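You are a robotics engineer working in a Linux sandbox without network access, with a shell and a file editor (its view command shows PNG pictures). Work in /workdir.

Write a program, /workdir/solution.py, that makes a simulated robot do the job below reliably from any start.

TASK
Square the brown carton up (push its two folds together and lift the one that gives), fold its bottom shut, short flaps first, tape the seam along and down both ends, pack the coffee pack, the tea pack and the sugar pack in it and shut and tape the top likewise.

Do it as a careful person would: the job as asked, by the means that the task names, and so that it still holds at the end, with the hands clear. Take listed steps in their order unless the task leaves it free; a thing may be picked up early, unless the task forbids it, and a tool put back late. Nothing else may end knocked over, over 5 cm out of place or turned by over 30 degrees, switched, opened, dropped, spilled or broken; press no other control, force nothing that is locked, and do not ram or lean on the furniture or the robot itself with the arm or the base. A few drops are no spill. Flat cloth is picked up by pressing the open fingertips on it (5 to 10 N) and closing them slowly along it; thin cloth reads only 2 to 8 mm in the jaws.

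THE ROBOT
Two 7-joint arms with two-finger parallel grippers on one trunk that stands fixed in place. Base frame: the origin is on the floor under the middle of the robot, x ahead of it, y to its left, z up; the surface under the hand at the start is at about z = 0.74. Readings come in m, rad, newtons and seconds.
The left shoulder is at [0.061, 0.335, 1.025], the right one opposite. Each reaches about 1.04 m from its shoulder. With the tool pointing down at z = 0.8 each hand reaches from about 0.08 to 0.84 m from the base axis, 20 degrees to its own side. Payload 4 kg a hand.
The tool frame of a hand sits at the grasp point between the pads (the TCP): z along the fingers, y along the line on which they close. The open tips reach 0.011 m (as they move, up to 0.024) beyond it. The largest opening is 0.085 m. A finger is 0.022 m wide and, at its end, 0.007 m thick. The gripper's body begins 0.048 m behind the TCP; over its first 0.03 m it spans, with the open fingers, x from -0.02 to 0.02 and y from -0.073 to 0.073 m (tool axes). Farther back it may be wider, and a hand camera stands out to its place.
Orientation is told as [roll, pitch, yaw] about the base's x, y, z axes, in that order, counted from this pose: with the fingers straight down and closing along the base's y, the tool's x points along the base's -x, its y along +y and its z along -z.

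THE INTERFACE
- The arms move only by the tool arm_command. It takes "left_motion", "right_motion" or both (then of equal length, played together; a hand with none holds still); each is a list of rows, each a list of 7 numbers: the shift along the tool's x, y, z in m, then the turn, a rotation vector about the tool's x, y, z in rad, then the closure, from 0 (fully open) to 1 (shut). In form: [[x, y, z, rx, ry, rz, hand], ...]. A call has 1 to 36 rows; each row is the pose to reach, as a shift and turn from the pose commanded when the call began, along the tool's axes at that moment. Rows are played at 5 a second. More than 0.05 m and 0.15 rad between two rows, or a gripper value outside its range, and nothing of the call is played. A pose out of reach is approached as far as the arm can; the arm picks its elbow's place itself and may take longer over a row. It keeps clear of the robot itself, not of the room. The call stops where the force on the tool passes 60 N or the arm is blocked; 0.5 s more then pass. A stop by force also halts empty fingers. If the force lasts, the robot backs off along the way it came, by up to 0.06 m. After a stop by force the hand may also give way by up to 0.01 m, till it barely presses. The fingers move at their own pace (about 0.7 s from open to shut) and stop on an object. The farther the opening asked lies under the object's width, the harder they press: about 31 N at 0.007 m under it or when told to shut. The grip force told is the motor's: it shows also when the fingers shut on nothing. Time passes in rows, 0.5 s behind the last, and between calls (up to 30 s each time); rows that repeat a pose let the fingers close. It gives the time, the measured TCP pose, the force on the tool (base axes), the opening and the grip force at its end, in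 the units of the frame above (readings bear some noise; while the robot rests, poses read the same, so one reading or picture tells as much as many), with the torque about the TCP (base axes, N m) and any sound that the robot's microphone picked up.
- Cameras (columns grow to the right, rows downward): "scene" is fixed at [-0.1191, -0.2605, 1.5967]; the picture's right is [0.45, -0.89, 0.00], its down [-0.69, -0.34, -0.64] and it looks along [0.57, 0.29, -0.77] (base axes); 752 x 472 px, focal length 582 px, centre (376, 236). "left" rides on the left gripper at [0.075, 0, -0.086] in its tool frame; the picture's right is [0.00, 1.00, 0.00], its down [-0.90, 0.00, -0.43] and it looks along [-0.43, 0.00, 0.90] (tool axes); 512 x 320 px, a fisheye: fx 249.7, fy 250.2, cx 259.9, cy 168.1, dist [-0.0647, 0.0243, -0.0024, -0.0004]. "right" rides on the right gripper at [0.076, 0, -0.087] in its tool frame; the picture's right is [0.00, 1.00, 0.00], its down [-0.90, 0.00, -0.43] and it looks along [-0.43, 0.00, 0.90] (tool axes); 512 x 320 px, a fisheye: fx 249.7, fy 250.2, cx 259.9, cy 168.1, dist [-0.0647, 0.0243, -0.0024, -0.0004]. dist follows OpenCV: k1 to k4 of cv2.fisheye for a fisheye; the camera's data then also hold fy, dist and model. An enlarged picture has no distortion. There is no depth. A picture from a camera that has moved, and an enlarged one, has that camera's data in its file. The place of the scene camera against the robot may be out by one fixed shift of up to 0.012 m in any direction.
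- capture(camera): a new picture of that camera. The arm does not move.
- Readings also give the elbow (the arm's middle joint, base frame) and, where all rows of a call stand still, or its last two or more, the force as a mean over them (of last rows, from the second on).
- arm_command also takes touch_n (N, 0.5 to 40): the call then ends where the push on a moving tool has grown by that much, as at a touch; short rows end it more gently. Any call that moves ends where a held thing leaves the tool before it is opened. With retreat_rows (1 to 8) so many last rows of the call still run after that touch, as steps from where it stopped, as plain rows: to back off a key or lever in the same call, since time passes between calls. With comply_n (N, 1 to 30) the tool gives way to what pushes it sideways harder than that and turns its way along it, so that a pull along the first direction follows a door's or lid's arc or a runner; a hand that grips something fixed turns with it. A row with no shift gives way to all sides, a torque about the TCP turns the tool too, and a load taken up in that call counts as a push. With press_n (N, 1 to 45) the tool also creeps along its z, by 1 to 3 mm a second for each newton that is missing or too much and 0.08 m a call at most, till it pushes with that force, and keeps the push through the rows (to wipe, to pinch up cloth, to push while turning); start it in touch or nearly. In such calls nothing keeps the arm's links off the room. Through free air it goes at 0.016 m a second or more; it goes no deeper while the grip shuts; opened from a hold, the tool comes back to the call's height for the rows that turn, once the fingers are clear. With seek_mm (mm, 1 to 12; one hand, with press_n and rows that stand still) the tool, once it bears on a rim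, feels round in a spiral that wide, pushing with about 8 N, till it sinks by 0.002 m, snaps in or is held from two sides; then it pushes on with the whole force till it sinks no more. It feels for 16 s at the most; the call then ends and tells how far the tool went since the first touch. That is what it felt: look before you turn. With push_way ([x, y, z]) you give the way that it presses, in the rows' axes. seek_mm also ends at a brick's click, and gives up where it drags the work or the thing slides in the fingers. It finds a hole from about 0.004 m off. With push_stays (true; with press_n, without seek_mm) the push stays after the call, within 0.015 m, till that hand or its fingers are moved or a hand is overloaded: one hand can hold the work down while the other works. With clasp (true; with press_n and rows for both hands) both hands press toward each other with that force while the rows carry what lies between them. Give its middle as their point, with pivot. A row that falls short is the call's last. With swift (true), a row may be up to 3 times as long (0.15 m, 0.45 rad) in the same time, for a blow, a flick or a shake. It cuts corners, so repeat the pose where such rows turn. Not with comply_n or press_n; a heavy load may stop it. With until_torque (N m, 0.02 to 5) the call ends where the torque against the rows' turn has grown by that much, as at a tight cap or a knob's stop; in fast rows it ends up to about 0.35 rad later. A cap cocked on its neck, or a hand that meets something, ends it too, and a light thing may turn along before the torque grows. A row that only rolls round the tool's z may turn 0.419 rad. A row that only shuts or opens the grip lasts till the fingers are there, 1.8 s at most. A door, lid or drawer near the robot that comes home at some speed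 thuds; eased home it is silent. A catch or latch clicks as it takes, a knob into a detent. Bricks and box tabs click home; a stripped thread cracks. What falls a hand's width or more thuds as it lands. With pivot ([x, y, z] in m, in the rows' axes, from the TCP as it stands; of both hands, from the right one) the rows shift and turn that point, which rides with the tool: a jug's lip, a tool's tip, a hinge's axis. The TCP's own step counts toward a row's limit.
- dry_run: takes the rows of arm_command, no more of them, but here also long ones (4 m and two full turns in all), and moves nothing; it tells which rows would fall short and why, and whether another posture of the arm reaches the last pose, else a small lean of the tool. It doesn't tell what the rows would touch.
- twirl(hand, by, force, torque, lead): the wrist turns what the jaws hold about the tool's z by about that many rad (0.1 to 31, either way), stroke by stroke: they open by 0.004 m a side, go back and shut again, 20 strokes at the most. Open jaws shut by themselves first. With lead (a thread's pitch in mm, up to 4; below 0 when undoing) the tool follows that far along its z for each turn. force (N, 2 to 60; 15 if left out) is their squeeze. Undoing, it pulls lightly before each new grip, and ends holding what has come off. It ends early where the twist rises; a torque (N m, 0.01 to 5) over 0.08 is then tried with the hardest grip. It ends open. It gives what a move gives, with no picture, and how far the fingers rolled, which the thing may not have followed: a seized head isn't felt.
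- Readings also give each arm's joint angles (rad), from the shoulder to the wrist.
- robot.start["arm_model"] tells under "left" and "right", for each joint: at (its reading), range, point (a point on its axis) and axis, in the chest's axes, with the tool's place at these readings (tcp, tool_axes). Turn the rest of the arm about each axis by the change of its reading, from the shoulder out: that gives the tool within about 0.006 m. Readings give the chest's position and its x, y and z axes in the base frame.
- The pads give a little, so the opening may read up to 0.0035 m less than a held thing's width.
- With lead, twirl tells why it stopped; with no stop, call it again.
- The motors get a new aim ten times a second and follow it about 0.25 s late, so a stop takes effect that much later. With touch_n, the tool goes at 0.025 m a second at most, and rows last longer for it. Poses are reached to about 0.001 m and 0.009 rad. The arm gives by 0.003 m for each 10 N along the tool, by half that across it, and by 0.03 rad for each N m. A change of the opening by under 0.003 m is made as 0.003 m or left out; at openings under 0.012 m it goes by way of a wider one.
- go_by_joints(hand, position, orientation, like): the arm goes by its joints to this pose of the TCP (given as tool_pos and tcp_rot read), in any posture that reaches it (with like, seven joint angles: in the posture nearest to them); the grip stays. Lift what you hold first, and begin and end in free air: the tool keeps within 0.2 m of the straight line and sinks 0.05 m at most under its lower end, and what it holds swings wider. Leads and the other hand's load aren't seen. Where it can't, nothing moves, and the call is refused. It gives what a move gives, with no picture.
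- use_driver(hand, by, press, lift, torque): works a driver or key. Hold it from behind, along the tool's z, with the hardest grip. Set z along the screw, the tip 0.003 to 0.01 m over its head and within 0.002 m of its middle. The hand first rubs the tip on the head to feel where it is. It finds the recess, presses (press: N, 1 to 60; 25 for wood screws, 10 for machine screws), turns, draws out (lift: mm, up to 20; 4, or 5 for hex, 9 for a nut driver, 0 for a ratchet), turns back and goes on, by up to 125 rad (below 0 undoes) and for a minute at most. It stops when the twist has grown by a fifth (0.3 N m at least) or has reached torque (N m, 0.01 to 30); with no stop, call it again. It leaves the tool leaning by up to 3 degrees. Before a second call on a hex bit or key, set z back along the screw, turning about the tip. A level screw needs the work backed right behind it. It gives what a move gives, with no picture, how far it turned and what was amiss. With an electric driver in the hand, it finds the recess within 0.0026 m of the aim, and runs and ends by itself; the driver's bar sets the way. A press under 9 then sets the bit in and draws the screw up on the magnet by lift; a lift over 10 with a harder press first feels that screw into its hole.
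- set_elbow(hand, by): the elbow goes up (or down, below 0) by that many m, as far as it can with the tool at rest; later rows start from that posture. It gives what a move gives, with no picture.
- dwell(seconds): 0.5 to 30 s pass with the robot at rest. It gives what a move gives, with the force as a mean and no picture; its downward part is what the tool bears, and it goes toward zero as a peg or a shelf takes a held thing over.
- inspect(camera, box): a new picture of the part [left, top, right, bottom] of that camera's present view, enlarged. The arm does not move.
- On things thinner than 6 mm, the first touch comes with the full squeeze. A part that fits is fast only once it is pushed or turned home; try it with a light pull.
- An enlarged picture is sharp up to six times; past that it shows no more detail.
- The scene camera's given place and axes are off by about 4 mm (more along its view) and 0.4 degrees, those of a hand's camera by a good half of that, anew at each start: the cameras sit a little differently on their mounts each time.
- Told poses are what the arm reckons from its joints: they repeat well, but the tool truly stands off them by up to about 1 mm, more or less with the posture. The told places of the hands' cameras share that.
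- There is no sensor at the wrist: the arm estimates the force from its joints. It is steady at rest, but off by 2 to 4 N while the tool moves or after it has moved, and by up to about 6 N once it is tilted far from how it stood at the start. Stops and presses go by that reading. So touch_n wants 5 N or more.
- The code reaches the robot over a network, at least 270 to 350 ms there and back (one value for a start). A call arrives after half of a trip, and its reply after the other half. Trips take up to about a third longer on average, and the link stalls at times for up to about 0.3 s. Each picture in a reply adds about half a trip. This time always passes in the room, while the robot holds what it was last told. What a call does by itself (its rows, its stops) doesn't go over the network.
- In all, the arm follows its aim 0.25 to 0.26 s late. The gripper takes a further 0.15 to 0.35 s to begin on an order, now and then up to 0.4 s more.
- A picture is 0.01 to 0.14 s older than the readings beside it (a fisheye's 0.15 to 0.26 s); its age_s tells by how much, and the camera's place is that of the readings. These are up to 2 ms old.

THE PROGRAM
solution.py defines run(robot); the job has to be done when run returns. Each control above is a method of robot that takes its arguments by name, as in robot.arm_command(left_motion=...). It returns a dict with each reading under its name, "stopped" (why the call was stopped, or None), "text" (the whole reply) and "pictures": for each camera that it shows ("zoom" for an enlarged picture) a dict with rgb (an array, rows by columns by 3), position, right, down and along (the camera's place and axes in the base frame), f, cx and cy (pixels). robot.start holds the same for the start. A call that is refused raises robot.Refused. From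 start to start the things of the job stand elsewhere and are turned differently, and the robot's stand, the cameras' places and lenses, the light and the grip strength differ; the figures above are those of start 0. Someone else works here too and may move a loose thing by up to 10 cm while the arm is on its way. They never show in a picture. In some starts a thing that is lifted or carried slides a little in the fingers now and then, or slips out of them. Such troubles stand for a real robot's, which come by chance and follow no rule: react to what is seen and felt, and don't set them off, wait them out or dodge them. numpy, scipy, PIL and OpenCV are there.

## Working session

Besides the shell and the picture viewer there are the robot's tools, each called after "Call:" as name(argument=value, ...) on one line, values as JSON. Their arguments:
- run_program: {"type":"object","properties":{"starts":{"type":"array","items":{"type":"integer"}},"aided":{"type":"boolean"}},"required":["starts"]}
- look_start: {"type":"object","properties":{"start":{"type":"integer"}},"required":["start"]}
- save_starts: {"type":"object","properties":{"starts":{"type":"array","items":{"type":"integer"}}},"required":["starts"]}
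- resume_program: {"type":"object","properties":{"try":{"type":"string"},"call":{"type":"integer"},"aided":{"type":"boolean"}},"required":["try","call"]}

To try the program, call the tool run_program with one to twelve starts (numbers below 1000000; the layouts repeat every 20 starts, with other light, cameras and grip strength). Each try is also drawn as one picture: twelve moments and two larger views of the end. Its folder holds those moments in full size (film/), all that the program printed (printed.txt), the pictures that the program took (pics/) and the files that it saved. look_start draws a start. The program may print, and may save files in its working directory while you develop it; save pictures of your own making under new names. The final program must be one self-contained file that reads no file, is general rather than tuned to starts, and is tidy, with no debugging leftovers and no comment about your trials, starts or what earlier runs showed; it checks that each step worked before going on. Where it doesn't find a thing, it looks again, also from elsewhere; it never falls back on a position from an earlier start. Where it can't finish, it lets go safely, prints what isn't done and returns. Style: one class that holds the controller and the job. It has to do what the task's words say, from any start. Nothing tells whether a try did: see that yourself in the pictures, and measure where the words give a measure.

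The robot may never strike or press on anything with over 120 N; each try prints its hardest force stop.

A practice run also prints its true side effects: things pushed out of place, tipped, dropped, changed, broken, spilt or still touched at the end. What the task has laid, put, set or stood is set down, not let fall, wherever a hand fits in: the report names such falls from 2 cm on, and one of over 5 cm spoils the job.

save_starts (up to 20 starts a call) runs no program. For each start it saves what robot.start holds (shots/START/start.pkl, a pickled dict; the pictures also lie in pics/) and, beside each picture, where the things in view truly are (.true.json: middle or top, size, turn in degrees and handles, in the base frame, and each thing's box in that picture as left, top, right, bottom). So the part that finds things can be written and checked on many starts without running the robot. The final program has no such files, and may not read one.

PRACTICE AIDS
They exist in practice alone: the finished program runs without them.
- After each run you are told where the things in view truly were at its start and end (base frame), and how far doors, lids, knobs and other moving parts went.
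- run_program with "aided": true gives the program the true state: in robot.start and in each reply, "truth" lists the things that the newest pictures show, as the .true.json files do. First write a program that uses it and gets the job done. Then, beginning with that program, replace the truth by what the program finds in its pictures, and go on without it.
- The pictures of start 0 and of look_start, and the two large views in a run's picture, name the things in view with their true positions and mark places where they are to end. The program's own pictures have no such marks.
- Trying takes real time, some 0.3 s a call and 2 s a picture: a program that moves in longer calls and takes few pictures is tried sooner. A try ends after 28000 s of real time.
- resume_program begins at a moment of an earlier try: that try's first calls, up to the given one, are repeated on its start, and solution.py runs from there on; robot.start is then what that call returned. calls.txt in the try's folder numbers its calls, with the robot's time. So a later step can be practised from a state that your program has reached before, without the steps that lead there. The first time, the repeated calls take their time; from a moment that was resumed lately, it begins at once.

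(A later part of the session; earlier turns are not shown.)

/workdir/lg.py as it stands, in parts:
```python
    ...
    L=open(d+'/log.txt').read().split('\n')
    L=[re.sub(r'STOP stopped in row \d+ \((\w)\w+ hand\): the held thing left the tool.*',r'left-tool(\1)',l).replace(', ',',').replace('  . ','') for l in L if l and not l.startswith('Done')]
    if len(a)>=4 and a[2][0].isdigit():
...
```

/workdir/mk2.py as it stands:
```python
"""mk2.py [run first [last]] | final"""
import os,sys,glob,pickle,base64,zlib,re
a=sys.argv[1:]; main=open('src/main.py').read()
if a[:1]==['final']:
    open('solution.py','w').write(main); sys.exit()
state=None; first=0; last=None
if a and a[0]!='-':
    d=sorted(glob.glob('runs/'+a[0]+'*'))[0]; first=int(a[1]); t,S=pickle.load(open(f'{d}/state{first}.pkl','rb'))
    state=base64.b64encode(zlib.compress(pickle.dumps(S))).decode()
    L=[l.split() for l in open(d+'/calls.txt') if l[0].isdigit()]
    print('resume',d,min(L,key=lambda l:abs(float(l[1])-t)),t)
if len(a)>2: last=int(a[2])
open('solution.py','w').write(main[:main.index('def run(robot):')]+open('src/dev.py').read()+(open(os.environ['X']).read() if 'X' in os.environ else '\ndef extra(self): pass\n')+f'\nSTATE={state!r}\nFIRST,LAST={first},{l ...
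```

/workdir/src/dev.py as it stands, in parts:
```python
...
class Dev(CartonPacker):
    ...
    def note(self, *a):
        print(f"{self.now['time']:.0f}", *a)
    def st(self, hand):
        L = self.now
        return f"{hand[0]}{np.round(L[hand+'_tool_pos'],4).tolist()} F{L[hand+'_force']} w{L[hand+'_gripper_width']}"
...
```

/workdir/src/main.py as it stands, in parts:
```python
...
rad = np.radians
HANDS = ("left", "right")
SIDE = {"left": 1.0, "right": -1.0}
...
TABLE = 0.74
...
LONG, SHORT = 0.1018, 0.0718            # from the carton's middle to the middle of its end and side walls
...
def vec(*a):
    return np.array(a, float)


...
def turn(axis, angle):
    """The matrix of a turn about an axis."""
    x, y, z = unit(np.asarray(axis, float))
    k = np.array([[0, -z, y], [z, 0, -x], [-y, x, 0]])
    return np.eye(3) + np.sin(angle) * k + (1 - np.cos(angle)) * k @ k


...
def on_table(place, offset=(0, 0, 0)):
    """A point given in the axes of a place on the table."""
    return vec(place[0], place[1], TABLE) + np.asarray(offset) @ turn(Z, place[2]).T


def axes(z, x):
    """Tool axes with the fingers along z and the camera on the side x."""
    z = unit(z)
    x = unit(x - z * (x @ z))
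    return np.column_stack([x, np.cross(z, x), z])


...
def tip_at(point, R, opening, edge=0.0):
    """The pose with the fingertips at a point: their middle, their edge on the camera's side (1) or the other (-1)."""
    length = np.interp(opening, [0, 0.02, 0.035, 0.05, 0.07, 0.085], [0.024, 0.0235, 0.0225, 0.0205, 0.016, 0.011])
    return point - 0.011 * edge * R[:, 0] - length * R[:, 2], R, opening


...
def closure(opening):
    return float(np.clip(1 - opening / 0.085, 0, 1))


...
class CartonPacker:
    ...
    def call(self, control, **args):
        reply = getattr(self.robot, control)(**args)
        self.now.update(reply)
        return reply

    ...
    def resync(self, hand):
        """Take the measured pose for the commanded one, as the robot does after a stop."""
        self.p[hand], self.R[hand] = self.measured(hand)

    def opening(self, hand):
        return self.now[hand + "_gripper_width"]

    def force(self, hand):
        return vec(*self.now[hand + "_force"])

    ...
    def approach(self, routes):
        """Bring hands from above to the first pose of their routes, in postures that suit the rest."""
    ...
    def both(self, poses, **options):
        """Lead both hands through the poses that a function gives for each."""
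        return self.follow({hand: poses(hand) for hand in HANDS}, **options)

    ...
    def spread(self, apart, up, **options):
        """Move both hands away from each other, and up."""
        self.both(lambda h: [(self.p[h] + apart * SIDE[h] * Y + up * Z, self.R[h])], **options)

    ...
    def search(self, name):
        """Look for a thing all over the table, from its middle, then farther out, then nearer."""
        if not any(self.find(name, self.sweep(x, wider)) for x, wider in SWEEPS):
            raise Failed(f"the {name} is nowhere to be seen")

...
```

```bash
cd /workdir; cat > tmp/cl.py <<'E'
import glob,re,numpy as np
rows={0:[],1:[]}
for d in sorted(glob.glob('runs/0[56]*')):
    try: L=open(d+'/log.txt').read().split('\n')
    except: continue
    idx=[i for i,l in enumerate(L) if re.match(r'\d+ roll ',l)]
    for i in idx:
        step=[l for l in L[:i] if '== step' in l][-1].split()[3]
        seq=[]
        for l in L[i+1:i+14]:
            if re.search(r'\. (roll_over|clasp) ',l):
                F=re.findall(r'F\[([^\]]*)\]',l)
                if len(F)==2:
                    a,b=[np.array(eval(f)) for f in F]; seq.append((a[1]-b[1],'left the tool' in l))
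        rows[int(step=='5')].append((d[5:],seq))
for k in rows:
    print('roll',k,len(rows[k]))
    A=np.array([[s[0] for s in seq[:5]] for d,seq in rows[k] if len(seq)>=7])
    print(' min',A.min(0).round(1),'p5',np.percentile(A,5,axis=0).round(1),'med',np.median(A,0).round(1),'max',A.max(0).round(1))
    last=np.array([seq[6][0] for d,seq in rows[k] if len(seq)>=7]); print(' free',last.min().round(1),last.max().round(1))
    for d,seq in rows[k]:
        if any(s[1] for s in seq[:5]) or len(seq)<7: print('  ',d,[(round(a,1),b) for a,b in seq])
E
python3 tmp/cl.py; cat tmp/c2.py | head -40; cat lib.py | head -60
```

```text
roll 0 62
 min [-4.3 28.   3.4 27.9 26.2] p5 [-3.2 28.9  5.7 29.2 27.4] med [ 0.6 33.  33.6 35.2 33.7] max [ 3.7 40.1 43.3 42.1 43.7]
 free -6.5 3.0
   052_start105 [(np.float64(1.5), False), (np.float64(35.7), False), (np.float64(8.9), True), (np.float64(40.7), False), (np.float64(38.0), False), (np.float64(36.3), False), (np.float64(-3.2), True), (np.float64(-2.2), False), (np.float64(0.5), False)]
   052_start119 [(np.float64(2.9), False), (np.float64(33.3), False), (np.float64(5.7), True), (np.float64(40.8), False), (np.float64(39.4), False), (np.float64(37.0), False), (np.float64(-1.4), False), (np.float64(0.2), False)]
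   052_start126 [(np.float64(-0.6), False), (np.float64(32.9), False), (np.float64(3.4), True), (np.float64(36.1), False), (np.float64(36.3), False), (np.float64(34.2), False), (np.float64(-1.0), True), (np.float64(-0.5), False), (np.float64(-2.5), False)]
   057_start146 [(np.float64(1.1), False), (np.float64(33.6), False), (np.float64(5.8), True), (np.float64(42.1), False), (np.float64(42.2), False), (np.float64(40.0), False), (np.float64(0.6), True), (np.float64(0.2), False), (np.float64(2.3), False)]
   062_start180 [(np.float64(0.4), False), (np.float64(39.8), False), (np.float64(4.3), True), (np.float64(40.5), False), (np.float64(43.7), False), (np.float64(40.4), False), (np.float64(-1.0), True), (np.float64(-1.1), False), (np.float64(-0.4), False)]
   062_start188 [(np.float64(0.1), False), (np.float64(31.6), False), (np.float64(3.4), True), (np.float64(33.3), False), (np.float64(34.2), False), (np.float64(29.1), False), (np.float64(-1.5), True), (np.float64(-1.2), False), (np.float64(1.4), False)]
roll 1 59
 min [-4.2 27.1  4.5  3.4  9.8] p5 [-3.6 28.5 29.4 29.6 29.3] med [ 0.5 32.7 34.8 35.4 35.3] max [ 4.  41.8 43.9 44.7 44.7]
 free -6.0 39.6
   052_start105 [(np.float64(1.4), False), (np.float64(33.6), False), (np.float64(4.5), True), (np.float64(41.8), False), (np.float64(9.8), True), (np.float64(41.8), False), (np.float64(39.6), False), (np.float64(-2.0), True), (np.float64(-2.8), False), (np.float64(1.3), False)]
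   058_start153 [(np.float64(0.1), False), (np.float64(31.7), False), (np.float64(34.8), False), (np.float64(3.4), True), (np.float64(39.8), False), (np.float64(38.7), False), (np.float64(-1.1), True), (np.float64(-3.2), False), (np.float64(-1.4), False)]
import sys,glob,time
sys.argv=sys.argv[:1]
src=open('tmp/c1.py').read(); exec(src[:src.index("if __name__")])
from multiprocessing import Pool
def job(run):
    rng=np.random.default_rng(abs(hash(run))%1000); out=[]
    for t,vs,true,rim in views(run)[::3]:
        images=[tint(v,'brown') for v in vs]; soft=[cv2.GaussianBlur(i,(0,0),1.6) for i in images]
        o=walls_outline(rim)
        def rate(p): return sum(agreement(v,i,o,p[None],0.004)[0] for v,i in zip(vs,images))
        p0,s0=fit(vs,images,o,true,0.024,0.12)
        a=rng.uniform(0,6.28); g=true+vec(*rng.uniform(0.02,0.12)*heading(a)[:2],rng.uniform(-0.6,0.6))
        pn,sn=fit(vs,images,o,g,0.024,0.12)
        t0=time.time()
        C=[fit(vs,images,o,g+vec(dx,dy,dz),0.045,np.pi/4) for dx in(-.08,0,.08) for dy in(-.08,0,.08) for dz in (0,np.pi/2)]
        p,s=max(C,key=lambda c:rate(c[0]))
        ok=lambda p: np.linalg.norm(p[:2]-true[:2])<0.012 and abs(wrap(p[2]-true[2]))<0.12
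        wrong=[(rate(c[0]),c[1]) for c in C+[(pn,sn)] if np.linalg.norm(c[0][:2]-true[:2])>0.02 or abs(wrap(c[0][2]-true[2]))>0.2]
        out.append((run[5:],t,s0,rate(p0),ok(p),max(w[0] for w in wrong),max(w[1] for w in wrong),time.time()-t0))
    return out
if __name__=='__main__':
    R=sum(Pool(4).map(job,sorted(glob.glob('runs/04[67]_start*'))),[])
    A=np.array([r[2:] for r in R],float); print(len(R))
    np.set_printoptions(precision=2,suppress=True)
    for k,n in enumerate(('true max','true sum','ok','wrong sum','wrong max','sec')): print(n,np.percentile(A[:,k],[0,2,10,50,90,98,100]))
    for r in R:
        if not r[4] or r[3]<r[5]+0.1: print(r)
import json, numpy as np, cv2
from PIL import Image
def load(f):
    d=json.load(open(f.replace('.png','.json')))
    d={k:(np.array(v) if isinstance(v,list) else v) for k,v in d.items()}
    d['rgb']=np.array(Image.open(f).convert('RGB'))
    return d
def project(c,P):
    P=np.asarray(P,float); d=P-c['position']
    x=d@c['right']; y=d@c['down']; z=d@c['along']
    if c.get('model')=='fisheye':
        r=np.hypot(x,y); th=np.arctan2(r,z); k=c['dist']
        td=th*(1+k[0]*th**2+k[1]*th**4+k[2]*th**6+k[3]*th**8)
        s=td/np.maximum(r,1e-9)
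        return np.stack([c['cx']+c['f']*x*s,c['cy']+c['fy']*y*s],-1)
    return np.stack([c['cx']+c['f']*x/z,c['cy']+c['f']*y/z],-1)
def plane(c,O,U,V,w,h,res):
    u,v=np.meshgrid(np.arange(int(w/res))*res,np.arange(int(h/res))*res)
    P=np.array(O)+u[...,None]*np.array(U)+v[...,None]*np.array(V)
    q=project(c,P).astype(np.float32)
    return cv2.remap(c['rgb'],q[...,0],q[...,1],cv2.INTER_CUBIC)
def montage(fs,cols,out,scale=1):
    ims=[Image.open(f).convert('RGB') if isinstance(f,str) else Image.fromarray(f) for f in fs]
    w=max(i.width for i in ims);h=max(i.height for i in ims)
    W=Image.new('RGB',(w*cols,h*((len(ims)+cols-1)//cols)))
    for k,i in enumerate(ims): W.paste(i,((k%cols)*w,(k//cols)*h))
    if scale!=1: W=W.resize((int(W.width*scale),int(W.height*scale)),Image.LANCZOS)
    W.save(out)
```

```bash
cd /workdir; cat > tmp/cl2.py <<'E'
import glob,re,sys
for d in sys.argv[1:]:
    L=open('runs/'+d+'/log.txt').read().split('\n')
    print('##',d)
    for l in L:
        if re.match(r'\d+ roll ',l) or re.search(r'\. (roll_over) ',l) or re.search(r'\. clasp ',l) and ' l[' in l and 0: 
            print(l.replace(', ',',').replace('  . ','').replace('STOP stopped in ','').replace('the held thing left the tool','LT')[:200])
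E
python3 tmp/cl2.py 052_start105 052_start126 062_start188 | cut -c1-175 | grep -B2 -A1 -E "LT|##" | head -70; python3 - <<'E'
import glob,re
for d in sorted(glob.glob('runs/0[456]*')):
    try: L=open(d+'/log.txt').read().split('\n')
    except: continue
    for l in L:
        if 'left the tool' in l and 'roll_over' in l:
            F=re.findall(r'F\[([^\]]*)\]',l); P=re.findall(r'[lr]\[([^\]]*)\]',l)
            a,b=[eval(f) for f in F]
            if a[1]-b[1]>2.5: print(d[5:],l.split()[0],P[0],round(a[1]-b[1],1),l[l.index('STOP'):][16:45])
E
```

```text
## 052_start105
205 roll [0.4536,-0.0394,0.0021] [0.25,0.32,0.14,0.31,0.34,0.56,0.8] 
232 roll_over l[0.4596,0.1112,0.8236] F[-0.2,1.8,1.7] w0.0451 r[0.46,-0.1905,0.8237] F[-1.3,0.3,-0.6] w0.0451
238 roll_over l[0.4532,0.0806,0.9087] F[1.5,5.5,0.6] w0.0424 r[0.4523,-0.17,0.9088] F[-1.4,-3.4,-1.0] w0.0435 ! row 10 (right hand): LT; the commanded pose is now the measured
240 roll_over l[0.4529,0.0793,0.9078] F[0.0,21.8,0.5] w0.0456 r[0.4527,-0.1698,0.9085] F[-1.1,-18.9,-0.8] w0.0451
246 roll_over l[0.4526,0.0794,0.9089] F[0.7,19.7,1.7] w0.0464 r[0.4516,-0.1691,0.9082] F[-0.6,-18.3,-1.4] w0.0451
248 roll_over l[0.4495,0.0809,0.8823] F[1.5,19.4,1.0] w0.0461 r[0.4477,-0.171,0.8823] F[-1.4,-16.9,-1.1] w0.0451
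250 roll_over l[0.4466,0.0893,0.865] F[0.4,0.1,0.4] w0.0547 r[0.4461,-0.1783,0.8652] F[-0.9,3.3,-1.0] w0.0464 ! row 6 (left hand): LT; the commanded pose is now the measured o
251 roll_over l[0.4466,0.089,0.8643] F[0.1,0.7,0.4] w0.0451 r[0.4467,-0.1799,0.8642] F[-0.8,2.9,-1.1] w0.0464
--
795 roll [0.4517,-0.049,1.5726] [0.97,0.72,0.75,0.76,0.75,0.72] true [0.378,-0.05,0.861] -90 bbf=90 bw=90 fbf=90 lbf=90 lw=90 rbf=90 rw=90
806 roll_over l[0.4563,0.1013,0.8504] F[-0.9,1.6,2.1] w0.0451 r[0.4567,-0.1993,0.851] F[0.0,0.2,0.4] w0.0451
814 roll_over l[0.4529,0.0805,0.9081] F[1.7,3.2,0.2] w0.0429 r[0.4527,-0.1709,0.9091] F[-1.5,-1.3,-0.1] w0.0432 ! row 10 (right hand): LT; the commanded pose is now the measur
815 roll_over l[0.452,0.0807,0.9077] F[2.4,22.5,-0.4] w0.0371 r[0.453,-0.1711,0.9079] F[-0.3,-19.3,-0.4] w0.0371
820 roll_over l[0.4532,0.0797,0.9089] F[1.1,5.3,2.2] w0.044 r[0.4521,-0.1698,0.9071] F[-0.9,-4.5,-1.1] w0.0435 ! row 21 (left hand): LT; the commanded pose is now the measured
825 roll_over l[0.4526,0.0786,0.9102] F[-0.8,21.6,2.1] w0.0456 r[0.455,-0.1694,0.9096] F[0.0,-20.2,0.1] w0.0464
828 roll_over l[0.4563,0.0814,0.8456] F[0.4,20.8,1.3] w0.0448 r[0.4592,-0.1712,0.8464] F[0.6,-18.8,-0.7] w0.0483
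830 roll_over l[0.4539,0.0886,0.8265] F[1.4,-0.2,1.4] w0.0464 r[0.4545,-0.1786,0.8264] F[-0.7,1.8,0.1] w0.0456 ! row 6 (right hand): LT; the commanded pose is now the measured
831 roll_over l[0.4552,0.0907,0.826] F[0.7,-0.6,1.2] w0.0464 r[0.4548,-0.1807,0.8267] F[-0.6,2.2,0.0] w0.0456
833 roll_over l[0.4552,0.1301,0.9766] F[1.3,2.3,1.2] w0.0464 r[0.4551,-0.2208,0.9769] F[-0.9,1.0,-0.9] w0.0456
## 052_start126
207 roll [0.4549,-0.1485,-0.0389] [0.24,0.32,0.27,0.31,0.33,0.48,0.63] 
233 roll_over l[0.4669,0.0016,0.8232] F[-1.4,-0.1,0.5] w0.0448 r[0.4548,-0.2989,0.8238] F[1.8,0.5,3.1] w0.0452
238 roll_over l[0.4667,-0.0214,0.911] F[-1.1,2.1,-0.5] w0.0448 r[0.4554,-0.2754,0.9136] F[1.2,-1.3,1.4] w0.0436 ! row 7 (right hand): LT; the commanded pose is now the measure
240 roll_over l[0.4535,-0.0191,0.9089] F[0.5,17.7,0.3] w0.0464 r[0.4515,-0.2683,0.9087] F[1.6,-18.4,2.1] w0.0455
246 roll_over l[0.4524,-0.019,0.9077] F[-1.3,18.2,-1.0] w0.0461 r[0.4506,-0.2682,0.909] F[2.3,-18.1,3.4] w0.0455
248 roll_over l[0.4492,-0.0175,0.883] F[0.5,17.3,0.8] w0.0461 r[0.4477,-0.2695,0.8822] F[2.0,-16.9,2.8] w0.0455
250 roll_over l[0.446,-0.0113,0.8645] F[-0.6,0.0,-1.0] w0.0445 r[0.4464,-0.2748,0.8645] F[3.2,1.0,2.5] w0.0353 ! row 6 (left hand): LT; the commanded pose is now the measured 
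251 roll_over l[0.4467,-0.0087,0.8644] F[-0.2,-0.4,-0.7] w0.0445 r[0.4466,-0.2777,0.8648] F[3.1,0.1,2.9] w0.0452
--
815 roll_over l[0.455,-0.0187,0.9081] F[0.1,15.5,-0.5] w0.0464 r[0.4518,-0.2674,0.9098] F[0.1,-17.1,1.8] w0.0468
818 roll_over l[0.459,-0.016,0.8444] F[-0.9,14.4,0.1] w0.0464 r[0.4565,-0.2699,0.8466] F[1.9,-13.9,2.7] w0.0461
820 roll_over l[0.4547,-0.0084,0.8269] F[-0.4,-1.1,-0.2] w0.0448 r[0.4547,-0.2787,0.8268] F[1.1,1.5,1.6] w0.0445 ! row 6 (left hand): LT; the commanded pose is now the measure
820 roll_over l[0.4554,-0.0075,0.827] F[0.0,-1.6,0.0] w0.0448 r[0.4546,-0.2787,0.8268] F[1.1,1.6,1.4] w0.0445
822 roll_over l[0.4546,0.0328,0.9766] F[-2.0,-1.5,-0.6] w0.0448 r[0.4549,-0.3192,0.9767] F[2.4,0.9,1.0] w0.0445
## 062_start188
334 roll [0.52,0.0101,-0.0198] [0.21,0.33,0.28,0.32,0.41,0.45,0.9] true [0.52,0.016,0.742] -91 bw=91 lw=89 rw=89
359 roll_over l[0.5292,0.16,0.8239] F[-2.5,0.3,0.5] w0.0449 r[0.5234,-0.1398,0.8238] F[-2.1,0.2,-3.1] w0.0452
364 roll_over l[0.5288,0.1375,0.9001] F[-2.3,2.5,-1.1] w0.0439 r[0.5242,-0.1177,0.9011] F[-1.1,-0.9,-1.2] w0.0459 ! row 6 (right hand): LT; the commanded pose is now the measu
367 roll_over l[0.5217,0.1444,0.9089] F[-0.7,17.8,1.5] w0.0459 r[0.5202,-0.104,0.9084] F[-1.0,-15.5,-0.8] w0.0485
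372 roll_over l[0.5201,0.1442,0.9083] F[-1.2,18.3,1.1] w0.0465 r[0.5202,-0.1038,0.9089] F[-1.6,-15.9,-1.2] w0.0475
374 roll_over l[0.5164,0.1453,0.8829] F[-1.1,15.7,1.2] w0.0455 r[0.5163,-0.1054,0.8821] F[-1.0,-13.4,1.5] w0.0472
376 roll_over l[0.5144,0.1471,0.8649] F[-1.8,1.0,0.7] w0.0449 r[0.5145,-0.1073,0.8646] F[-1.6,2.5,-0.5] w0.0436 ! row 6 (left hand): LT; the commanded pose is now the measured
377 roll_over l[0.5133,0.1544,0.8643] F[-1.3,0.2,0.8] w0.0449 r[0.5141,-0.1147,0.8644] F[-0.6,1.4,-1.8] w0.0449
--
964 roll_over l[0.5209,0.1443,0.91] F[-2.4,16.4,0.6] w0.0465 r[0.5224,-0.1043,0.9095] F[0.3,-13.1,-2.5] w0.0472
966 roll_over l[0.5251,0.1464,0.8454] F[-3.1,15.0,-0.2] w0.0459 r[0.5261,-0.1073,0.8458] F[0.1,-14.8,0.4] w0.0465
968 roll_over l[0.5234,0.1559,0.8266] F[-2.1,0.2,0.0] w0.0353 r[0.523,-0.1162,0.8268] F[-2.3,1.2,-3.2] w0.0409 ! row 6 (right hand): LT; the commanded pose is now the measured
969 roll_over l[0.5223,0.1549,0.8265] F[-2.4,0.5,0.2] w0.0452 r[0.523,-0.1162,0.8267] F[-2.0,0.8,-3.1] w0.0449
046_start106 271 0.4672, -0.0299, 0.8643 7.2 row 3 (right hand): the held 
046_start107 266 0.4817, 0.019, 0.8651 3.1 row 6 (right hand): the held 
047_start106 241 0.4539, -0.0181, 0.9079 6.2 row 1 (left hand): the held t
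047_start106 867 0.4539, -0.0181, 0.9073 10.3 row 10 (left hand): the held 
047_start118 200 0.3915, -0.0259, 0.8644 3.3 row 6 (left hand): the held t
052_start105 238 0.4532, 0.0806, 0.9087 8.9 row 10 (right hand): the held
052_start105 814 0.4529, 0.0805, 0.9081 4.5 row 10 (right hand): the held
052_start105 820 0.4532, 0.0797, 0.9089 9.8 row 21 (left hand): the held 
052_start119 270 0.4598, 0.1278, 0.8777 5.7 row 4 (left hand): the held t
052_start126 238 0.4667, -0.0214, 0.911 3.4 row 7 (right hand): the held 
056_start137 830 0.4589, 0.078, 0.8446 4.8 row 8 (left hand): the held t
057_start146 243 0.4689, -0.0112, 0.8561 5.8 row 2 (right hand): the held 
058_start150 220 0.4463, -0.009, 0.8643 3.0 row 6 (left hand): the held t
058_start153 821 0.4526, 0.0446, 0.9072 3.4 row 3 (right hand): the held 
062_start180 256 0.4178, 0.195, 0.9085 4.3 row 10 (right hand): the held
062_start188 364 0.5288, 0.1375, 0.9001 3.4 row 6 (right hand): the held 
```

```bash
cd /workdir; python3 - <<'E'
import glob,re,collections
C=collections.Counter(); ex={}
n=0
for d in sorted(glob.glob('runs/0[56]*')):
    try: L=open(d+'/log.txt').read().split('\n')
    except: continue
    n+=1
    for l in L:
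        if 'left the tool' in l:
            who=l.split()[2]; hand=re.search(r'\((\w+) hand',l).group(1)
            m=re.search(hand[0]+r'\[[^\]]*\] F\[[^\]]*\] w([\d.]+)',l)
            w=round(float(m.group(1))*200)/200 if m else None
            C[who,hand,w]+=1; ex[who,hand,w]=(d,l)
print(n)
for k,v in sorted(C.items(),key=str): print(k,v)
E
grep -h "left the tool" runs/064_start210/log.txt | cut -c1-400; grep -rn "clasp=True\|clasp=true" dev src tmp --include=*.py | head
```

```text
68
('fold_long', 'left', 0.085) 3
('jaws', 'left', 0.045) 1
('open_out', 'right', 0.04) 29
('open_out', 'right', 0.05) 1
('open_out', 'right', None) 32
('put', 'left', 0.04) 21
('roll_over', 'left', 0.035) 7
('roll_over', 'left', 0.04) 1
('roll_over', 'left', 0.045) 88
('roll_over', 'left', 0.055) 3
('roll_over', 'right', 0.035) 7
('roll_over', 'right', 0.04) 1
('roll_over', 'right', 0.045) 22
('roll_over', 'right', 0.055) 1
('tape', 'left', 0.06) 113
('tape', 'left', None) 1
('tape', 'right', 0.01) 9
137   . open_out l[0.4565, -0.0045, 0.7658] F[-0.4, -0.5, -2.1] w0.0504 ! STOP stopped in row 5 (right hand): the held thing left the tool; the commanded pose is now the measured one
144   . open_out r[0.4542, -0.1564, 0.8617] F[2.8, -1.0, 4.0] w0.0404 ! STOP stopped in row 11 (right hand): the held thing left the tool; the commanded pose is now the measured one
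209   . roll_over l[0.4466, -0.0099, 0.8644] F[-2.0, -2.3, -3.4] w0.044 r[0.4463, -0.2765, 0.865] F[3.8, -1.9, -1.0] w0.0476 ! STOP stopped in row 6 (left hand): the held thing left the tool; the commanded pose is now the measured one
```

```bash
cd /workdir; grep -n capture runs/064_start210/calls.txt | tail -3; cat > tmp/x_roll.py <<'E'

def extra(self):
    for h in HANDS: self.resync(h)
    self.spot = vec(0.45, -0.143, TABLE)
    here = vec(0.4504, -0.1465, -0.0213); there = vec(*self.spot[:2], 0)
    W = [0.045]
    def pose(hand, where, height, roll, tilt, gap, skew=0.0):
        out = SIDE[hand] * Y
        level = turn(Y, rad(roll)) @ axes(-out, Z)
        upper = np.sign(level[2, 0])
        edge = on_table(where, (LONG + gap) * out + height * Z + 0.011 * upper * level[:, 0])
        R = turn(Z, where[2]) @ level @ turn(Y, -upper * rad(tilt))
        if hand == "right": R = R @ turn(X, rad(skew))
        return tip_at(edge, R, W[0], upper)
    sq, air, start = -0.0075, 0.17, 0.0735
    self.approach({h: [pose(h, here, start + 0.13, 30, 30, 0.06), pose(h, here, start, 30, 30, 0),
                       *[pose(h, there, air, r, 0, sq) for r in (30, 60, 90, 120)], pose(h, there, .1225, 120, 10, 0)] for h in HANDS})
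    self.both(lambda h: [pose(h, here, start, 30, 30, 0.025)])
    def T(tag):
        self.call("dwell", seconds=0.5)
        self.note("##", tag, [(h[0], round(self.force(h)[1], 1), np.round(vec(*self.now[h + "_ft_torque"]) @ self.R[h], 2).tolist(), self.opening(h), self.now[h + "_grip_force"]) for h in HANDS])
    # how much skew between the hands unloads a fingertip, a few mm over the table
    for w in (0.045, 0.07, 0.085):
        W[0] = w
        self.both(lambda h: [pose(h, here, start, 30, 30, 0.012)] * 4, speed=0.04); T(f"free {w}")
        self.both(lambda h: [pose(h, here, start, 30, 30, sq)], speed=0.04); T("clasp")
        self.both(lambda h: [pose(h, here, start + 0.008, 30, 30, sq)], speed=0.04); T("up")
        for skew in (1, 2, 3, 4, 0, -1, -2, -3, -4, 0):
            self.both(lambda h: [pose(h, here, start + 0.008, 30, 30, sq, skew)] * 3, speed=0.04, spin=0.1); T(f"skew {skew}")
        self.both(lambda h: [pose(h, here, start, 30, 30, sq), pose(h, here, start, 30, 30, 0.012)], speed=0.04)
    W[0] = 0.045
    self.both(lambda h: [pose(h, here, start, 30, 30, 0.012)] * 4, speed=0.04)
    self.both(lambda h: [pose(h, here, start, 30, 30, sq)], speed=0.04); T("clasp")
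    def raw(tag, shift, skew, **o):
        rows = {h + "_motion": [np.r_[s * shift @ self.R[h], rad(skew) * s * (h == "right"), 0, 0, closure(0.045)].tolist() for s in (*np.linspace(0.1, 1, 10), 1, 1)] for h in HANDS}
        try:
            r = self.call("arm_command", **rows, **o); self.note("## raw", tag, r["text"].replace("\n", " | ")[:500])
        except self.robot.Refused as e: self.note("## refused", tag, e)
        T(tag); T(tag)
    raw("lift", 0.008 * Z, 0, clasp=True, press_n=18)
    for skew in (4, -8, 4): raw(f"skew {skew}", 0 * Z, skew, clasp=True, press_n=18)
    raw("stays", 0 * Z, 0, clasp=True, press_n=18, push_stays=True)
    for skew in (4, -8, 4): raw(f"skew stays {skew}", 0 * Z, skew, clasp=True, press_n=18, push_stays=True)
    for h in HANDS: self.resync(h)
    self.spread(0, -0.008, speed=0.04); self.spread(0.03, 0, speed=0.04)
E
X=tmp/x_roll.py python3 mk2.py 064_start210 2 2
```

```text
32:32 79.5 s capture
63:63 168.2 s capture
64:64 168.8 s capture
resume runs/064_start210 ['13', '43.9', 's', 'arm_command'] 43.9
```

Call:
resume_program(try="064_start210", call=64, aided=true)

```text
start 210: the program ran to its end; ended at 382 s after 119 calls; force stops 0; side effects: none; picture: runs/065_start210/film.png
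truly, at the start (base frame, m): brown carton middle [0.411, -0.113, 0.742], turned -87.0 degrees; coffee pack middle [0.395, 0.167, 0.76], turned 95.0 degrees; brown carton inside top [0.366, -0.115, 0.813], turned -87.0 degrees; tea pack middle [0.556, 0.083, 0.759], turned 105.0 degrees; sugar pack middle [0.683, 0.17, 0.756], turned 131.0 degrees; brown carton back top flap middle [0.504, -0.248, 0.751], turned to 0.0 degrees (shut 90.0, open 0.0); brown carton right top flap middle [0.502, -0.278, 0.744], turned to -0.0 degrees (shut 90.0, open 0.0); brown carton back wall middle [0.418, -0.253, 0.751], turned to 178.0 degrees (shut 90.0, open 0.0); brown carton front top flap middle [0.497, -0.108, 0.742], turned to 0.0 degrees (shut 90.0, open 0.0); brown carton right wall middle [0.419, -0.283, 0.744], turned to 2.0 degrees (shut 90.0, open 0.0); brown carton left top flap middle [0.491, -0.078, 0.748], turned to 0.0 degrees (shut 90.0, open 0.0); brown carton left wall middle [0.409, -0.083, 0.748], turned to 2.0 degrees (shut 90.0, open 0.0); brown carton back bottom flap middle [0.332, -0.257, 0.751], turned to 0.0 degrees (shut 90.0, open 0.0); carton leaflet middle [0.783, -0.196, 0.873], turned -81.0 degrees; brown carton right bottom flap middle [0.337, -0.287, 0.744], turned to -0.0 degrees (shut 90.0, open 0.0); brown carton front bottom flap middle [0.324, -0.117, 0.742], turned to 0.0 degrees (shut 90.0, open 0.0)
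truly, at the end (base frame, m): brown carton middle [0.462, -0.156, 0.742], turned -94.0 degrees; coffee pack middle [0.395, 0.167, 0.76], turned 95.0 degrees; brown carton inside top [0.417, -0.153, 0.813], turned -94.0 degrees; tea pack middle [0.556, 0.083, 0.759], turned 105.0 degrees; sugar pack middle [0.683, 0.17, 0.756], turned 131.0 degrees; brown carton back wall middle [0.461, -0.17, 0.885], turned to 95.8 degrees (shut 90.0, open 0.0); brown carton back top flap middle [0.547, -0.176, 0.885], turned to 0.0 degrees (shut 90.0, open 0.0); brown carton back bottom flap middle [0.375, -0.164, 0.885], turned to 0.0 degrees (shut 90.0, open 0.0); brown carton right wall middle [0.454, -0.265, 0.813], turned to 84.2 degrees (shut 90.0, open 0.0); brown carton left wall middle [0.468, -0.061, 0.814], turned to 84.2 degrees (shut 90.0, open 0.0); brown carton left bottom flap middle [0.386, -0.056, 0.814], turned to 0.0 degrees (shut 90.0, open 0.0); brown carton right top flap middle [0.537, -0.27, 0.813], turned to -0.0 degrees (shut 90.0, open 0.0); brown carton right bottom flap middle [0.372, -0.259, 0.813], turned to -0.0 degrees (shut 90.0, open 0.0); brown carton left top flap middle [0.55, -0.067, 0.814], turned to 0.0 degrees (shut 90.0, open 0.0); brown carton front bottom flap middle [0.375, -0.15, 0.742], turned to 0.1 degrees (shut 90.0, open 0.0); brown carton front top flap middle [0.548, -0.162, 0.742], turned to 0.6 degrees (shut 90.0, open 0.0)
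truly, parts that move: brown carton back top flap turns from 90 (shut) to 0 (open) degrees: 0 at the start, 0 to 0 on the way, 0 at the end; brown carton right top flap turns from 90 (shut) to 0 (open) degrees: -0 at the start, -0 to -0 on the way, -0 at the end; brown carton back wall turns from 90 (shut) to 0 (open) degrees: 178 at the start, 45 to 178 on the way, 95.8 at the end; brown carton front top flap turns from 90 (shut) to 0 (open) degrees: 0 at the start, 0 to 0.6 on the way, 0.6 at the end; brown carton right wall turns from 90 (shut) to 0 (open) degrees: 2 at the start, 2 to 135 on the way, 84.2 at the end; brown carton left top flap turns from 90 (shut) to 0 (open) degrees: 0 at the start, 0 to 0 on the way, 0 at the end; brown carton left wall turns from 90 (shut) to 0 (open) degrees: 2 at the start, 2 to 135 on the way, 84.2 at the end; brown carton back bottom flap turns from 90 (shut) to 0 (open) degrees: 0 at the start, 0 to 0 on the way, 0 at the end
all done
```

```bash
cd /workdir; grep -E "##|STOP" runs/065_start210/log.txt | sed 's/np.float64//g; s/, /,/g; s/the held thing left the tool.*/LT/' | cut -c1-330
```

```text
197 ## free 0.045 [('l',(-1.0),[-0.07,0.06,-0.03],0.0452,0.0),('r',(-2.8),[0.92,0.21,-0.17],0.0452,0.0)]
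201 ## clasp [('l',(13.5),[-0.16,0.04,0.16],0.046,3.0),('r',(-17.0),[0.87,-0.04,-0.04],0.0456,4.0)]
203 ## up [('l',(12.5),[-0.14,0.09,0.12],0.0456,2.1),('r',(-16.3),[0.75,0.07,0.05],0.0456,2.8)]
206 ## skew 1 [('l',(12.6),[-0.12,0.07,0.02],0.0456,2.0),('r',(-15.8),[0.57,-0.08,0.1],0.0456,3.3)]
209 ## skew 2 [('l',(13.2),[-0.06,-0.03,-0.03],0.0416,2.2),('r',(-16.8),[0.84,0.11,-0.11],0.0468,3.1)]
212 ## skew 3 [('l',(13.0),[0.0,-0.03,0.07],0.0444,2.2),('r',(-15.7),[0.78,0.12,0.08],0.0464,2.7)]
215 ## skew 4 [('l',(13.0),[0.0,-0.03,0.1],0.0444,1.7),('r',(-16.5),[0.76,0.3,0.04],0.0464,2.4)]
218 ## skew 0 [('l',(12.7),[-0.07,-0.04,0.03],0.0448,2.7),('r',(-16.3),[0.83,0.2,-0.11],0.0464,2.4)]
221 ## skew -1 [('l',(12.5),[-0.05,-0.03,-0.06],0.0448,2.4),('r',(-16.5),[0.78,0.1,-0.07],0.0464,2.0)]
224 ## skew -2 [('l',(12.3),[-0.06,-0.05,-0.08],0.0444,2.4),('r',(-15.8),[0.66,-0.04,-0.05],0.0464,2.1)]
227 ## skew -3 [('l',(12.2),[-0.12,-0.09,-0.08],0.0444,2.3),('r',(-15.7),[0.79,-0.04,-0.04],0.0468,3.8)]
230 ## skew -4 [('l',(11.7),[-0.08,-0.05,-0.0],0.0444,1.9),('r',(-14.8),[0.85,-0.1,-0.01],0.0472,4.9)]
233 ## skew 0 [('l',(12.3),[-0.03,-0.13,-0.13],0.0444,1.6),('r',(-14.9),[0.75,-0.2,0.02],0.0464,2.3)]
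235   . extra l[0.4593,-0.0097,0.8238] F[-1.3,-1.8,-1.7] w0.0432 r[0.4534,-0.2842,0.8239] F[4.1,-0.3,-1.3] w0.044 ! STOP stopped in row 4 (left hand): LT
239 ## free 0.07 [('l',(-1.5),[-0.01,0.08,0.02],0.0704,0.1),('r',(-1.8),[0.74,0.07,-0.17],0.0704,0.0)]
243 ## clasp [('l',(13.5),[-0.36,0.26,0.09],0.0712,5.1),('r',(-17.4),[0.92,0.05,-0.16],0.0716,5.5)]
245 ## up [('l',(12.2),[-0.29,0.16,0.07],0.0712,5.9),('r',(-15.9),[0.93,0.3,-0.13],0.0712,5.9)]
249 ## skew 1 [('l',(10.8),[-0.11,-0.19,-0.07],0.0716,3.9),('r',(-15.6),[0.66,-0.03,0.06],0.0716,4.4)]
252 ## skew 2 [('l',(10.2),[0.01,-0.12,-0.11],0.0712,3.8),('r',(-14.8),[0.69,0.02,-0.01],0.0716,4.4)]
255 ## skew 3 [('l',(10.3),[0.08,-0.11,-0.19],0.0716,3.6),('r',(-15.1),[0.67,0.11,-0.03],0.0716,5.4)]
258 ## skew 4 [('l',(10.0),[0.16,-0.08,-0.16],0.0716,4.1),('r',(-14.9),[0.63,0.05,0.07],0.0716,5.0)]
261 ## skew 0 [('l',(10.3),[0.08,-0.12,0.02],0.0716,4.7),('r',(-17.2),[0.83,0.41,0.04],0.0712,4.0)]
264 ## skew -1 [('l',(10.2),[0.06,-0.08,0.1],0.0716,4.9),('r',(-17.0),[0.84,0.32,-0.02],0.072,5.3)]
267 ## skew -2 [('l',(10.1),[-0.06,-0.07,0.06],0.0716,4.2),('r',(-16.0),[0.81,0.18,-0.01],0.072,5.8)]
270 ## skew -3 [('l',(10.2),[-0.08,-0.01,0.05],0.0716,4.2),('r',(-15.3),[0.77,0.09,-0.01],0.0724,5.5)]
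273 ## skew -4 [('l',(9.7),[-0.05,-0.03,0.06],0.0716,4.1),('r',(-15.2),[0.82,0.1,-0.04],0.0728,5.8)]
276 ## skew 0 [('l',(11.0),[0.06,0.12,-0.07],0.0712,4.0),('r',(-15.1),[0.78,0.14,0.08],0.072,4.2)]
278   . extra l[0.4585,-0.0138,0.8218] F[-1.3,-2.6,-0.7] w0.0696 r[0.4521,-0.2796,0.8219] F[3.7,-1.3,-1.5] w0.0692 ! STOP stopped in row 4 (left hand): LT
282 ## free 0.085 [('l',(-1.0),[-0.01,0.06,-0.04],0.0852,0.0),('r',(-1.9),[0.71,0.1,0.01],0.0852,0.1)]
285 ## clasp [('l',(13.9),[-0.27,0.31,0.17],0.0856,0.7),('r',(-18.4),[0.87,0.34,-0.18],0.0856,0.9)]
287 ## up [('l',(12.6),[-0.4,0.14,0.18],0.0856,0.6),('r',(-15.4),[0.79,0.32,-0.15],0.0856,0.9)]
290 ## skew 1 [('l',(12.4),[-0.3,0.17,0.0],0.0856,0.4),('r',(-15.4),[0.65,0.14,-0.19],0.0856,1.0)]
293 ## skew 2 [('l',(12.4),[-0.19,0.1,-0.14],0.0856,0.0),('r',(-15.3),[0.55,0.18,-0.15],0.0856,0.9)]
296 ## skew 3 [('l',(12.4),[-0.05,0.06,-0.24],0.0856,0.3),('r',(-15.2),[0.47,0.08,-0.13],0.0856,0.9)]
299 ## skew 4 [('l',(11.5),[0.07,0.06,-0.08],0.0856,0.2),('r',(-15.2),[0.8,0.02,0.03],0.0868,2.6)]
302 ## skew 0 [('l',(12.2),[-0.05,0.07,0.08],0.0856,0.1),('r',(-15.7),[0.73,-0.08,0.04],0.0868,2.7)]
305 ## skew -1 [('l',(12.1),[-0.22,0.0,0.21],0.0856,0.0),('r',(-15.7),[0.92,-0.09,0.01],0.0868,2.1)]
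308 ## skew -2 [('l',(12.5),[-0.35,-0.04,0.28],0.0856,1.0),('r',(-14.8),[0.86,-0.14,-0.04],0.0868,1.9)]
311 ## skew -3 [('l',(12.1),[-0.34,-0.0,0.21],0.0864,1.8),('r',(-14.4),[0.98,-0.15,-0.06],0.0864,2.2)]
314 ## skew -4 [('l',(12.1),[-0.36,-0.08,0.24],0.0868,2.1),('r',(-15.4),[1.15,-0.04,-0.18],0.0864,1.3)]
317 ## skew 0 [('l',(11.8),[-0.1,-0.08,-0.11],0.0868,2.1),('r',(-15.1),[0.67,0.05,-0.18],0.0872,3.4)]
318   . extra l[0.4572,-0.018,0.8195] F[-0.7,-3.4,-2.1] w0.0852 r[0.4515,-0.2754,0.819] F[3.6,0.1,0.2] w0.0852 ! STOP stopped in row 4 (right hand): LT
325 ## clasp [('l',(15.8),[-0.16,0.25,0.04],0.046,3.5),('r',(-19.0),[0.85,0.07,-0.11],0.0456,3.1)]
329 ## raw lift time: 328.7 | left_tool_pos: [0.4623,-0.0196,0.829] | left_tcp_rot: [0.843,0.841,2.264] | left_force: [-0.8,16.5,-2.8] | left_mean force: [-0.82,16.58,-2.86] | left_ft_torque: [-0.3,0.03,-0.06] | left_gripper_width: 0.0464 | left_grip_force: 4.3 | left_joint angles: [0.003,1.031,-0.264,1.689,-1.101,1.03,2.004] | 
330 ## lift [('l',(16.6),[-0.19,0.25,0.08],0.0464,4.3),('r',(-19.6),[0.72,0.27,-0.03],0.046,4.0)]
331 ## lift [('l',(16.5),[-0.18,0.24,0.1],0.0464,4.5),('r',(-19.6),[0.72,0.26,-0.03],0.046,3.9)]
335 ## raw skew 4 time: 334.7 | left_tool_pos: [0.4624,-0.0196,0.8291] | left_tcp_rot: [0.845,0.836,2.272] | left_force: [-0.7,16.1,-3.3] | left_mean force: [-0.66,15.96,-3.3] | left_ft_torque: [-0.25,0.15,0.2] | left_gripper_width: 0.046 | left_grip_force: 2.4 | left_joint angles: [0.003,1.028,-0.264,1.696,-1.107,1.025,2.0] | l
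336 ## skew 4 [('l',(16.1),[-0.02,0.32,-0.15],0.046,3.2),('r',(-19.8),[0.43,0.04,0.03],0.0464,5.2)]
338 ## skew 4 [('l',(16.1),[-0.04,0.32,-0.14],0.046,3.3),('r',(-19.8),[0.44,0.03,0.04],0.0464,4.8)]
341 ## raw skew -8 time: 341.3 | left_tool_pos: [0.462,-0.0203,0.8292] | left_tcp_rot: [0.845,0.841,2.262] | left_force: [-1.0,15.5,-3.6] | left_mean force: [-0.98,15.49,-3.73] | left_ft_torque: [-0.34,0.17,-0.09] | left_gripper_width: 0.0464 | left_grip_force: 3.7 | left_joint angles: [0.005,1.031,-0.264,1.686,-1.098,1.031,1.99
343 ## skew -8 [('l',(15.5),[-0.31,0.26,-0.02],0.0464,2.9),('r',(-19.1),[0.66,-0.06,0.05],0.0472,6.2)]
344 ## skew -8 [('l',(15.5),[-0.28,0.28,-0.03],0.0464,3.0),('r',(-19.1),[0.65,-0.08,0.07],0.0472,6.1)]
347 ## raw skew 4 time: 347.2 | left_tool_pos: [0.4621,-0.0204,0.8297] | left_tcp_rot: [0.845,0.836,2.265] | left_force: [-1.2,16.1,-3.0] | left_mean force: [-1.37,16.18,-2.94] | left_ft_torque: [-0.17,0.17,0.05] | left_gripper_width: 0.046 | left_grip_force: 2.6 | left_joint angles: [0.005,1.03,-0.264,1.689,-1.101,1.03,1.995] |
349 ## skew 4 [('l',(16.2),[-0.13,0.18,-0.12],0.046,3.2),('r',(-20.4),[0.59,-0.06,0.06],0.0472,3.9)]
350 ## skew 4 [('l',(16.2),[-0.12,0.2,-0.11],0.046,3.0),('r',(-20.5),[0.62,-0.03,0.07],0.0472,3.7)]
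353 ## raw stays time: 353.3 | left_tool_pos: [0.462,-0.0204,0.8292] | left_tcp_rot: [0.843,0.837,2.264] | left_force: [-1.5,16.0,-2.8] | left_mean force: [-1.4,16.04,-2.84] | left_still pressing with: 18 | left_ft_torque: [-0.15,0.12,0.09] | left_gripper_width: 0.046 | left_grip_force: 3.0 | left_joint angles: [0.005,1.03,-0.26
355 ## stays [('l',(16.6),[-0.04,0.19,-0.08],0.046,2.9),('r',(-20.1),[0.53,-0.06,0.16],0.0472,3.5)]
356 ## stays [('l',(16.1),[0.01,0.18,-0.08],0.046,2.8),('r',(-19.2),[0.65,-0.11,0.18],0.0472,3.9)]
360 ## raw skew stays 4 time: 359.9 | left_tool_pos: [0.4627,-0.0257,0.8296] | left_tcp_rot: [0.841,0.843,2.258] | left_force: [-1.4,16.0,-3.3] | left_mean force: [-1.4,16.19,-3.29] | left_still pressing with: 18 | left_ft_torque: [-0.23,-0.14,0.11] | left_gripper_width: 0.0464 | left_grip_force: 3.8 | left_joint angles: [0.014,
361 ## skew stays 4 [('l',(16.3),[0.05,0.3,0.08],0.0464,3.7),('r',(-19.0),[0.75,-0.06,0.08],0.0472,3.5)]
363 ## skew stays 4 [('l',(16.4),[0.06,0.3,0.08],0.0464,3.0),('r',(-19.0),[0.75,-0.06,0.05],0.0472,3.4)]
366 ## raw skew stays -8 time: 366.0 | left_tool_pos: [0.4625,-0.0281,0.8298] | left_tcp_rot: [0.843,0.841,2.262] | left_force: [-2.6,16.3,-3.4] | left_mean force: [-2.41,16.2,-3.28] | left_still pressing with: 18 | left_ft_torque: [-0.28,-0.07,0.13] | left_gripper_width: 0.046 | left_grip_force: 3.3 | left_joint angles: [0.017,
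367 ## skew stays -8 [('l',(16.0),[-0.04,0.27,0.01],0.046,2.8),('r',(-19.6),[0.56,-0.09,0.04],0.0472,6.1)]
369 ## skew stays -8 [('l',(16.8),[-0.11,0.25,0.01],0.046,3.2),('r',(-19.3),[0.59,-0.11,0.06],0.0472,5.4)]
373 ## raw skew stays 4 time: 372.6 | left_tool_pos: [0.4619,-0.0311,0.829] | left_tcp_rot: [0.843,0.839,2.262] | left_force: [-2.1,15.8,-3.0] | left_mean force: [-2.1,16.11,-3.26] | left_still pressing with: 18 | left_ft_torque: [-0.17,-0.02,0.1] | left_gripper_width: 0.046 | left_grip_force: 3.2 | left_joint angles: [0.021,1.0
374 ## skew stays 4 [('l',(16.0),[0.01,0.22,-0.01],0.046,2.2),('r',(-20.0),[0.74,-0.05,0.14],0.0472,3.6)]
375 ## skew stays 4 [('l',(16.9),[0.1,0.24,-0.04],0.046,2.5),('r',(-20.1),[0.59,-0.07,0.1],0.0472,3.5)]
378   . spread l[0.4586,-0.0208,0.824] F[-1.7,-2.4,-2.0] w0.0448 r[0.4538,-0.306,0.8239] F[4.1,-0.6,-0.4] w0.0452 ! STOP stopped in row 4 (left hand): LT
```

```bash
cd /workdir; python3 - <<'E'
import glob,re,numpy as np
R=[]
for d in sorted(glob.glob('runs/04[6-9]*')+glob.glob('runs/05*')+glob.glob('runs/06[0-2]*')):
    try: L=open(d+'/log.txt').read().split('\n')
    except: continue
    slips=sum(l.startswith('The ') for l in L)
    for i,l in enumerate(L):
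        if re.match(r'\d+ roll ',l):
            step=[x for x in L[:i] if '== step' in x][-1].split()[3]
            seg=[]
            for m in L[i+1:]:
                if re.match(r'\d+ carton \[',m): break
                seg.append(m)
            else: continue
            c=eval(re.search(r'\[[^\]]*\]',m).group(0))
            ro=[x for x in seg if '. roll_over' in x]
            if len(ro)<5: continue
            lt=[re.search(r'row \d+ \(\w',x).group(0) for x in ro[:-3] if 'left the tool' in x]
            P=[np.array(eval(p)) for p in re.findall(r'[lr](\[[^\]]*\])',ro[-2])]
            mid=(P[0]+P[1])/2
            fz=[sum(eval(f)[2] for f in re.findall(r'F(\[[^\]]*\])',x)) for x in ro]
            R.append((d[5:],step,lt,slips,(c[0]-mid[0])*1e3,(c[1]-mid[1])*1e3))
for s in '25':
    A=np.array([r[4:] for r in R if r[1]==s and not r[2]]); print(s,len(A),np.percentile(A,[0,5,50,95,100],axis=0).round(1).T, 'slips',np.mean([r[3] for r in R if r[1]==s and not r[2]]))
    for r in R:
        if r[1]==s and r[2]: print('  ',r[:4],np.round(r[4:],1))
E
```

```text
2 69 [[-1.5 -0.   2.4  5.1  7.4]
 [-7.8 -4.4 -0.4  2.1  4.2]] slips 0.6086956521739131
   ('046_start106', '2', ['row 3 (r'], 2) [ 5.  12.9]
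   ('047_start106', '2', ['row 1 (l'], 1) [-1.1  1.6]
   ('052_start105', '2', ['row 10 (r'], 0) [3.9 1.6]
   ('052_start119', '2', ['row 4 (l'], 0) [-0.9 -2. ]
   ('052_start126', '2', ['row 7 (r'], 1) [2.6 0.3]
   ('057_start146', '2', ['row 2 (r'], 0) [ 0.6 -1. ]
   ('062_start180', '2', ['row 10 (r'], 0) [ 0.  -1.8]
   ('062_start188', '2', ['row 6 (r'], 2) [ 1.7 -0.4]
5 69 [[-14.5 -10.8  -6.2  -0.7   0.8]
 [ -7.4  -4.4  -0.4   2.1   4.3]] slips 0.6666666666666666
   ('047_start106', '5', ['row 10 (l'], 1) [-4.3  1.1]
   ('052_start105', '5', ['row 10 (r', 'row 21 (l'], 0) [-0.6  1.7]
   ('056_start137', '5', ['row 8 (l'], 0) [-17.3  -1.1]
   ('058_start153', '5', ['row 3 (r'], 0) [-14.   -3.6]
```

```bash
cd /workdir; python3 - <<'E'
s=open('tmp/x_roll.py').read()
i=s.index('    # how much skew')
s=s[:i]+'''    def raw(tag, apart, **o):
        rows = {h + "_motion": [np.r_[(s * SIDE[h] * Y) @ self.R[h], 0, 0, 0, closure(0.045)].tolist() for s in apart] for h in HANDS}
        try:
            r = self.call("arm_command", **rows, **o); self.note("## raw", tag, r["stopped"], [l for l in r["text"].split("\\n") if not l.startswith(("left_", "right_", "time", "chest")) or "still" in l])
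        except self.robot.Refused as e: self.note("## refused", tag, e)
        self.note("##  ", self.st("left"), self.st("right")); T(tag)
    def again():
        for h in HANDS: self.resync(h)
        self.spread(0.015, 0, speed=0.04)
        self.call("dwell", seconds=1)
        for h in HANDS: self.resync(h)
        self.both(lambda h: [pose(h, here, start, 30, 30, 0.012)] * 2, speed=0.04)
        self.both(lambda h: [pose(h, here, start, 30, 30, sq)], speed=0.04); T("clasp")
    out = [0, 0, 0, 0, 0.015, 0.015, 0.015, 0.015, 0, 0, 0, 0, 0, 0]
    short = [0, 0, 0, 0, 0.012, 0, 0, 0, 0, 0, 0]
    for tag, o in (("plain", {}), ("clasp", dict(clasp=True, press_n=18)), ("stays", dict(clasp=True, press_n=18, push_stays=True)), ("press", dict(press_n=18))):
        for rows in (out, short):
            again(); raw(tag, rows, **o)
    for h in HANDS: self.resync(h)
    self.spread(0.03, 0, speed=0.04)
'''
open('tmp/x_roll2.py','w').write(s)
E
X=tmp/x_roll2.py python3 mk2.py 064_start210 2 2
```

```text
resume runs/064_start210 ['13', '43.9', 's', 'arm_command'] 43.9
```

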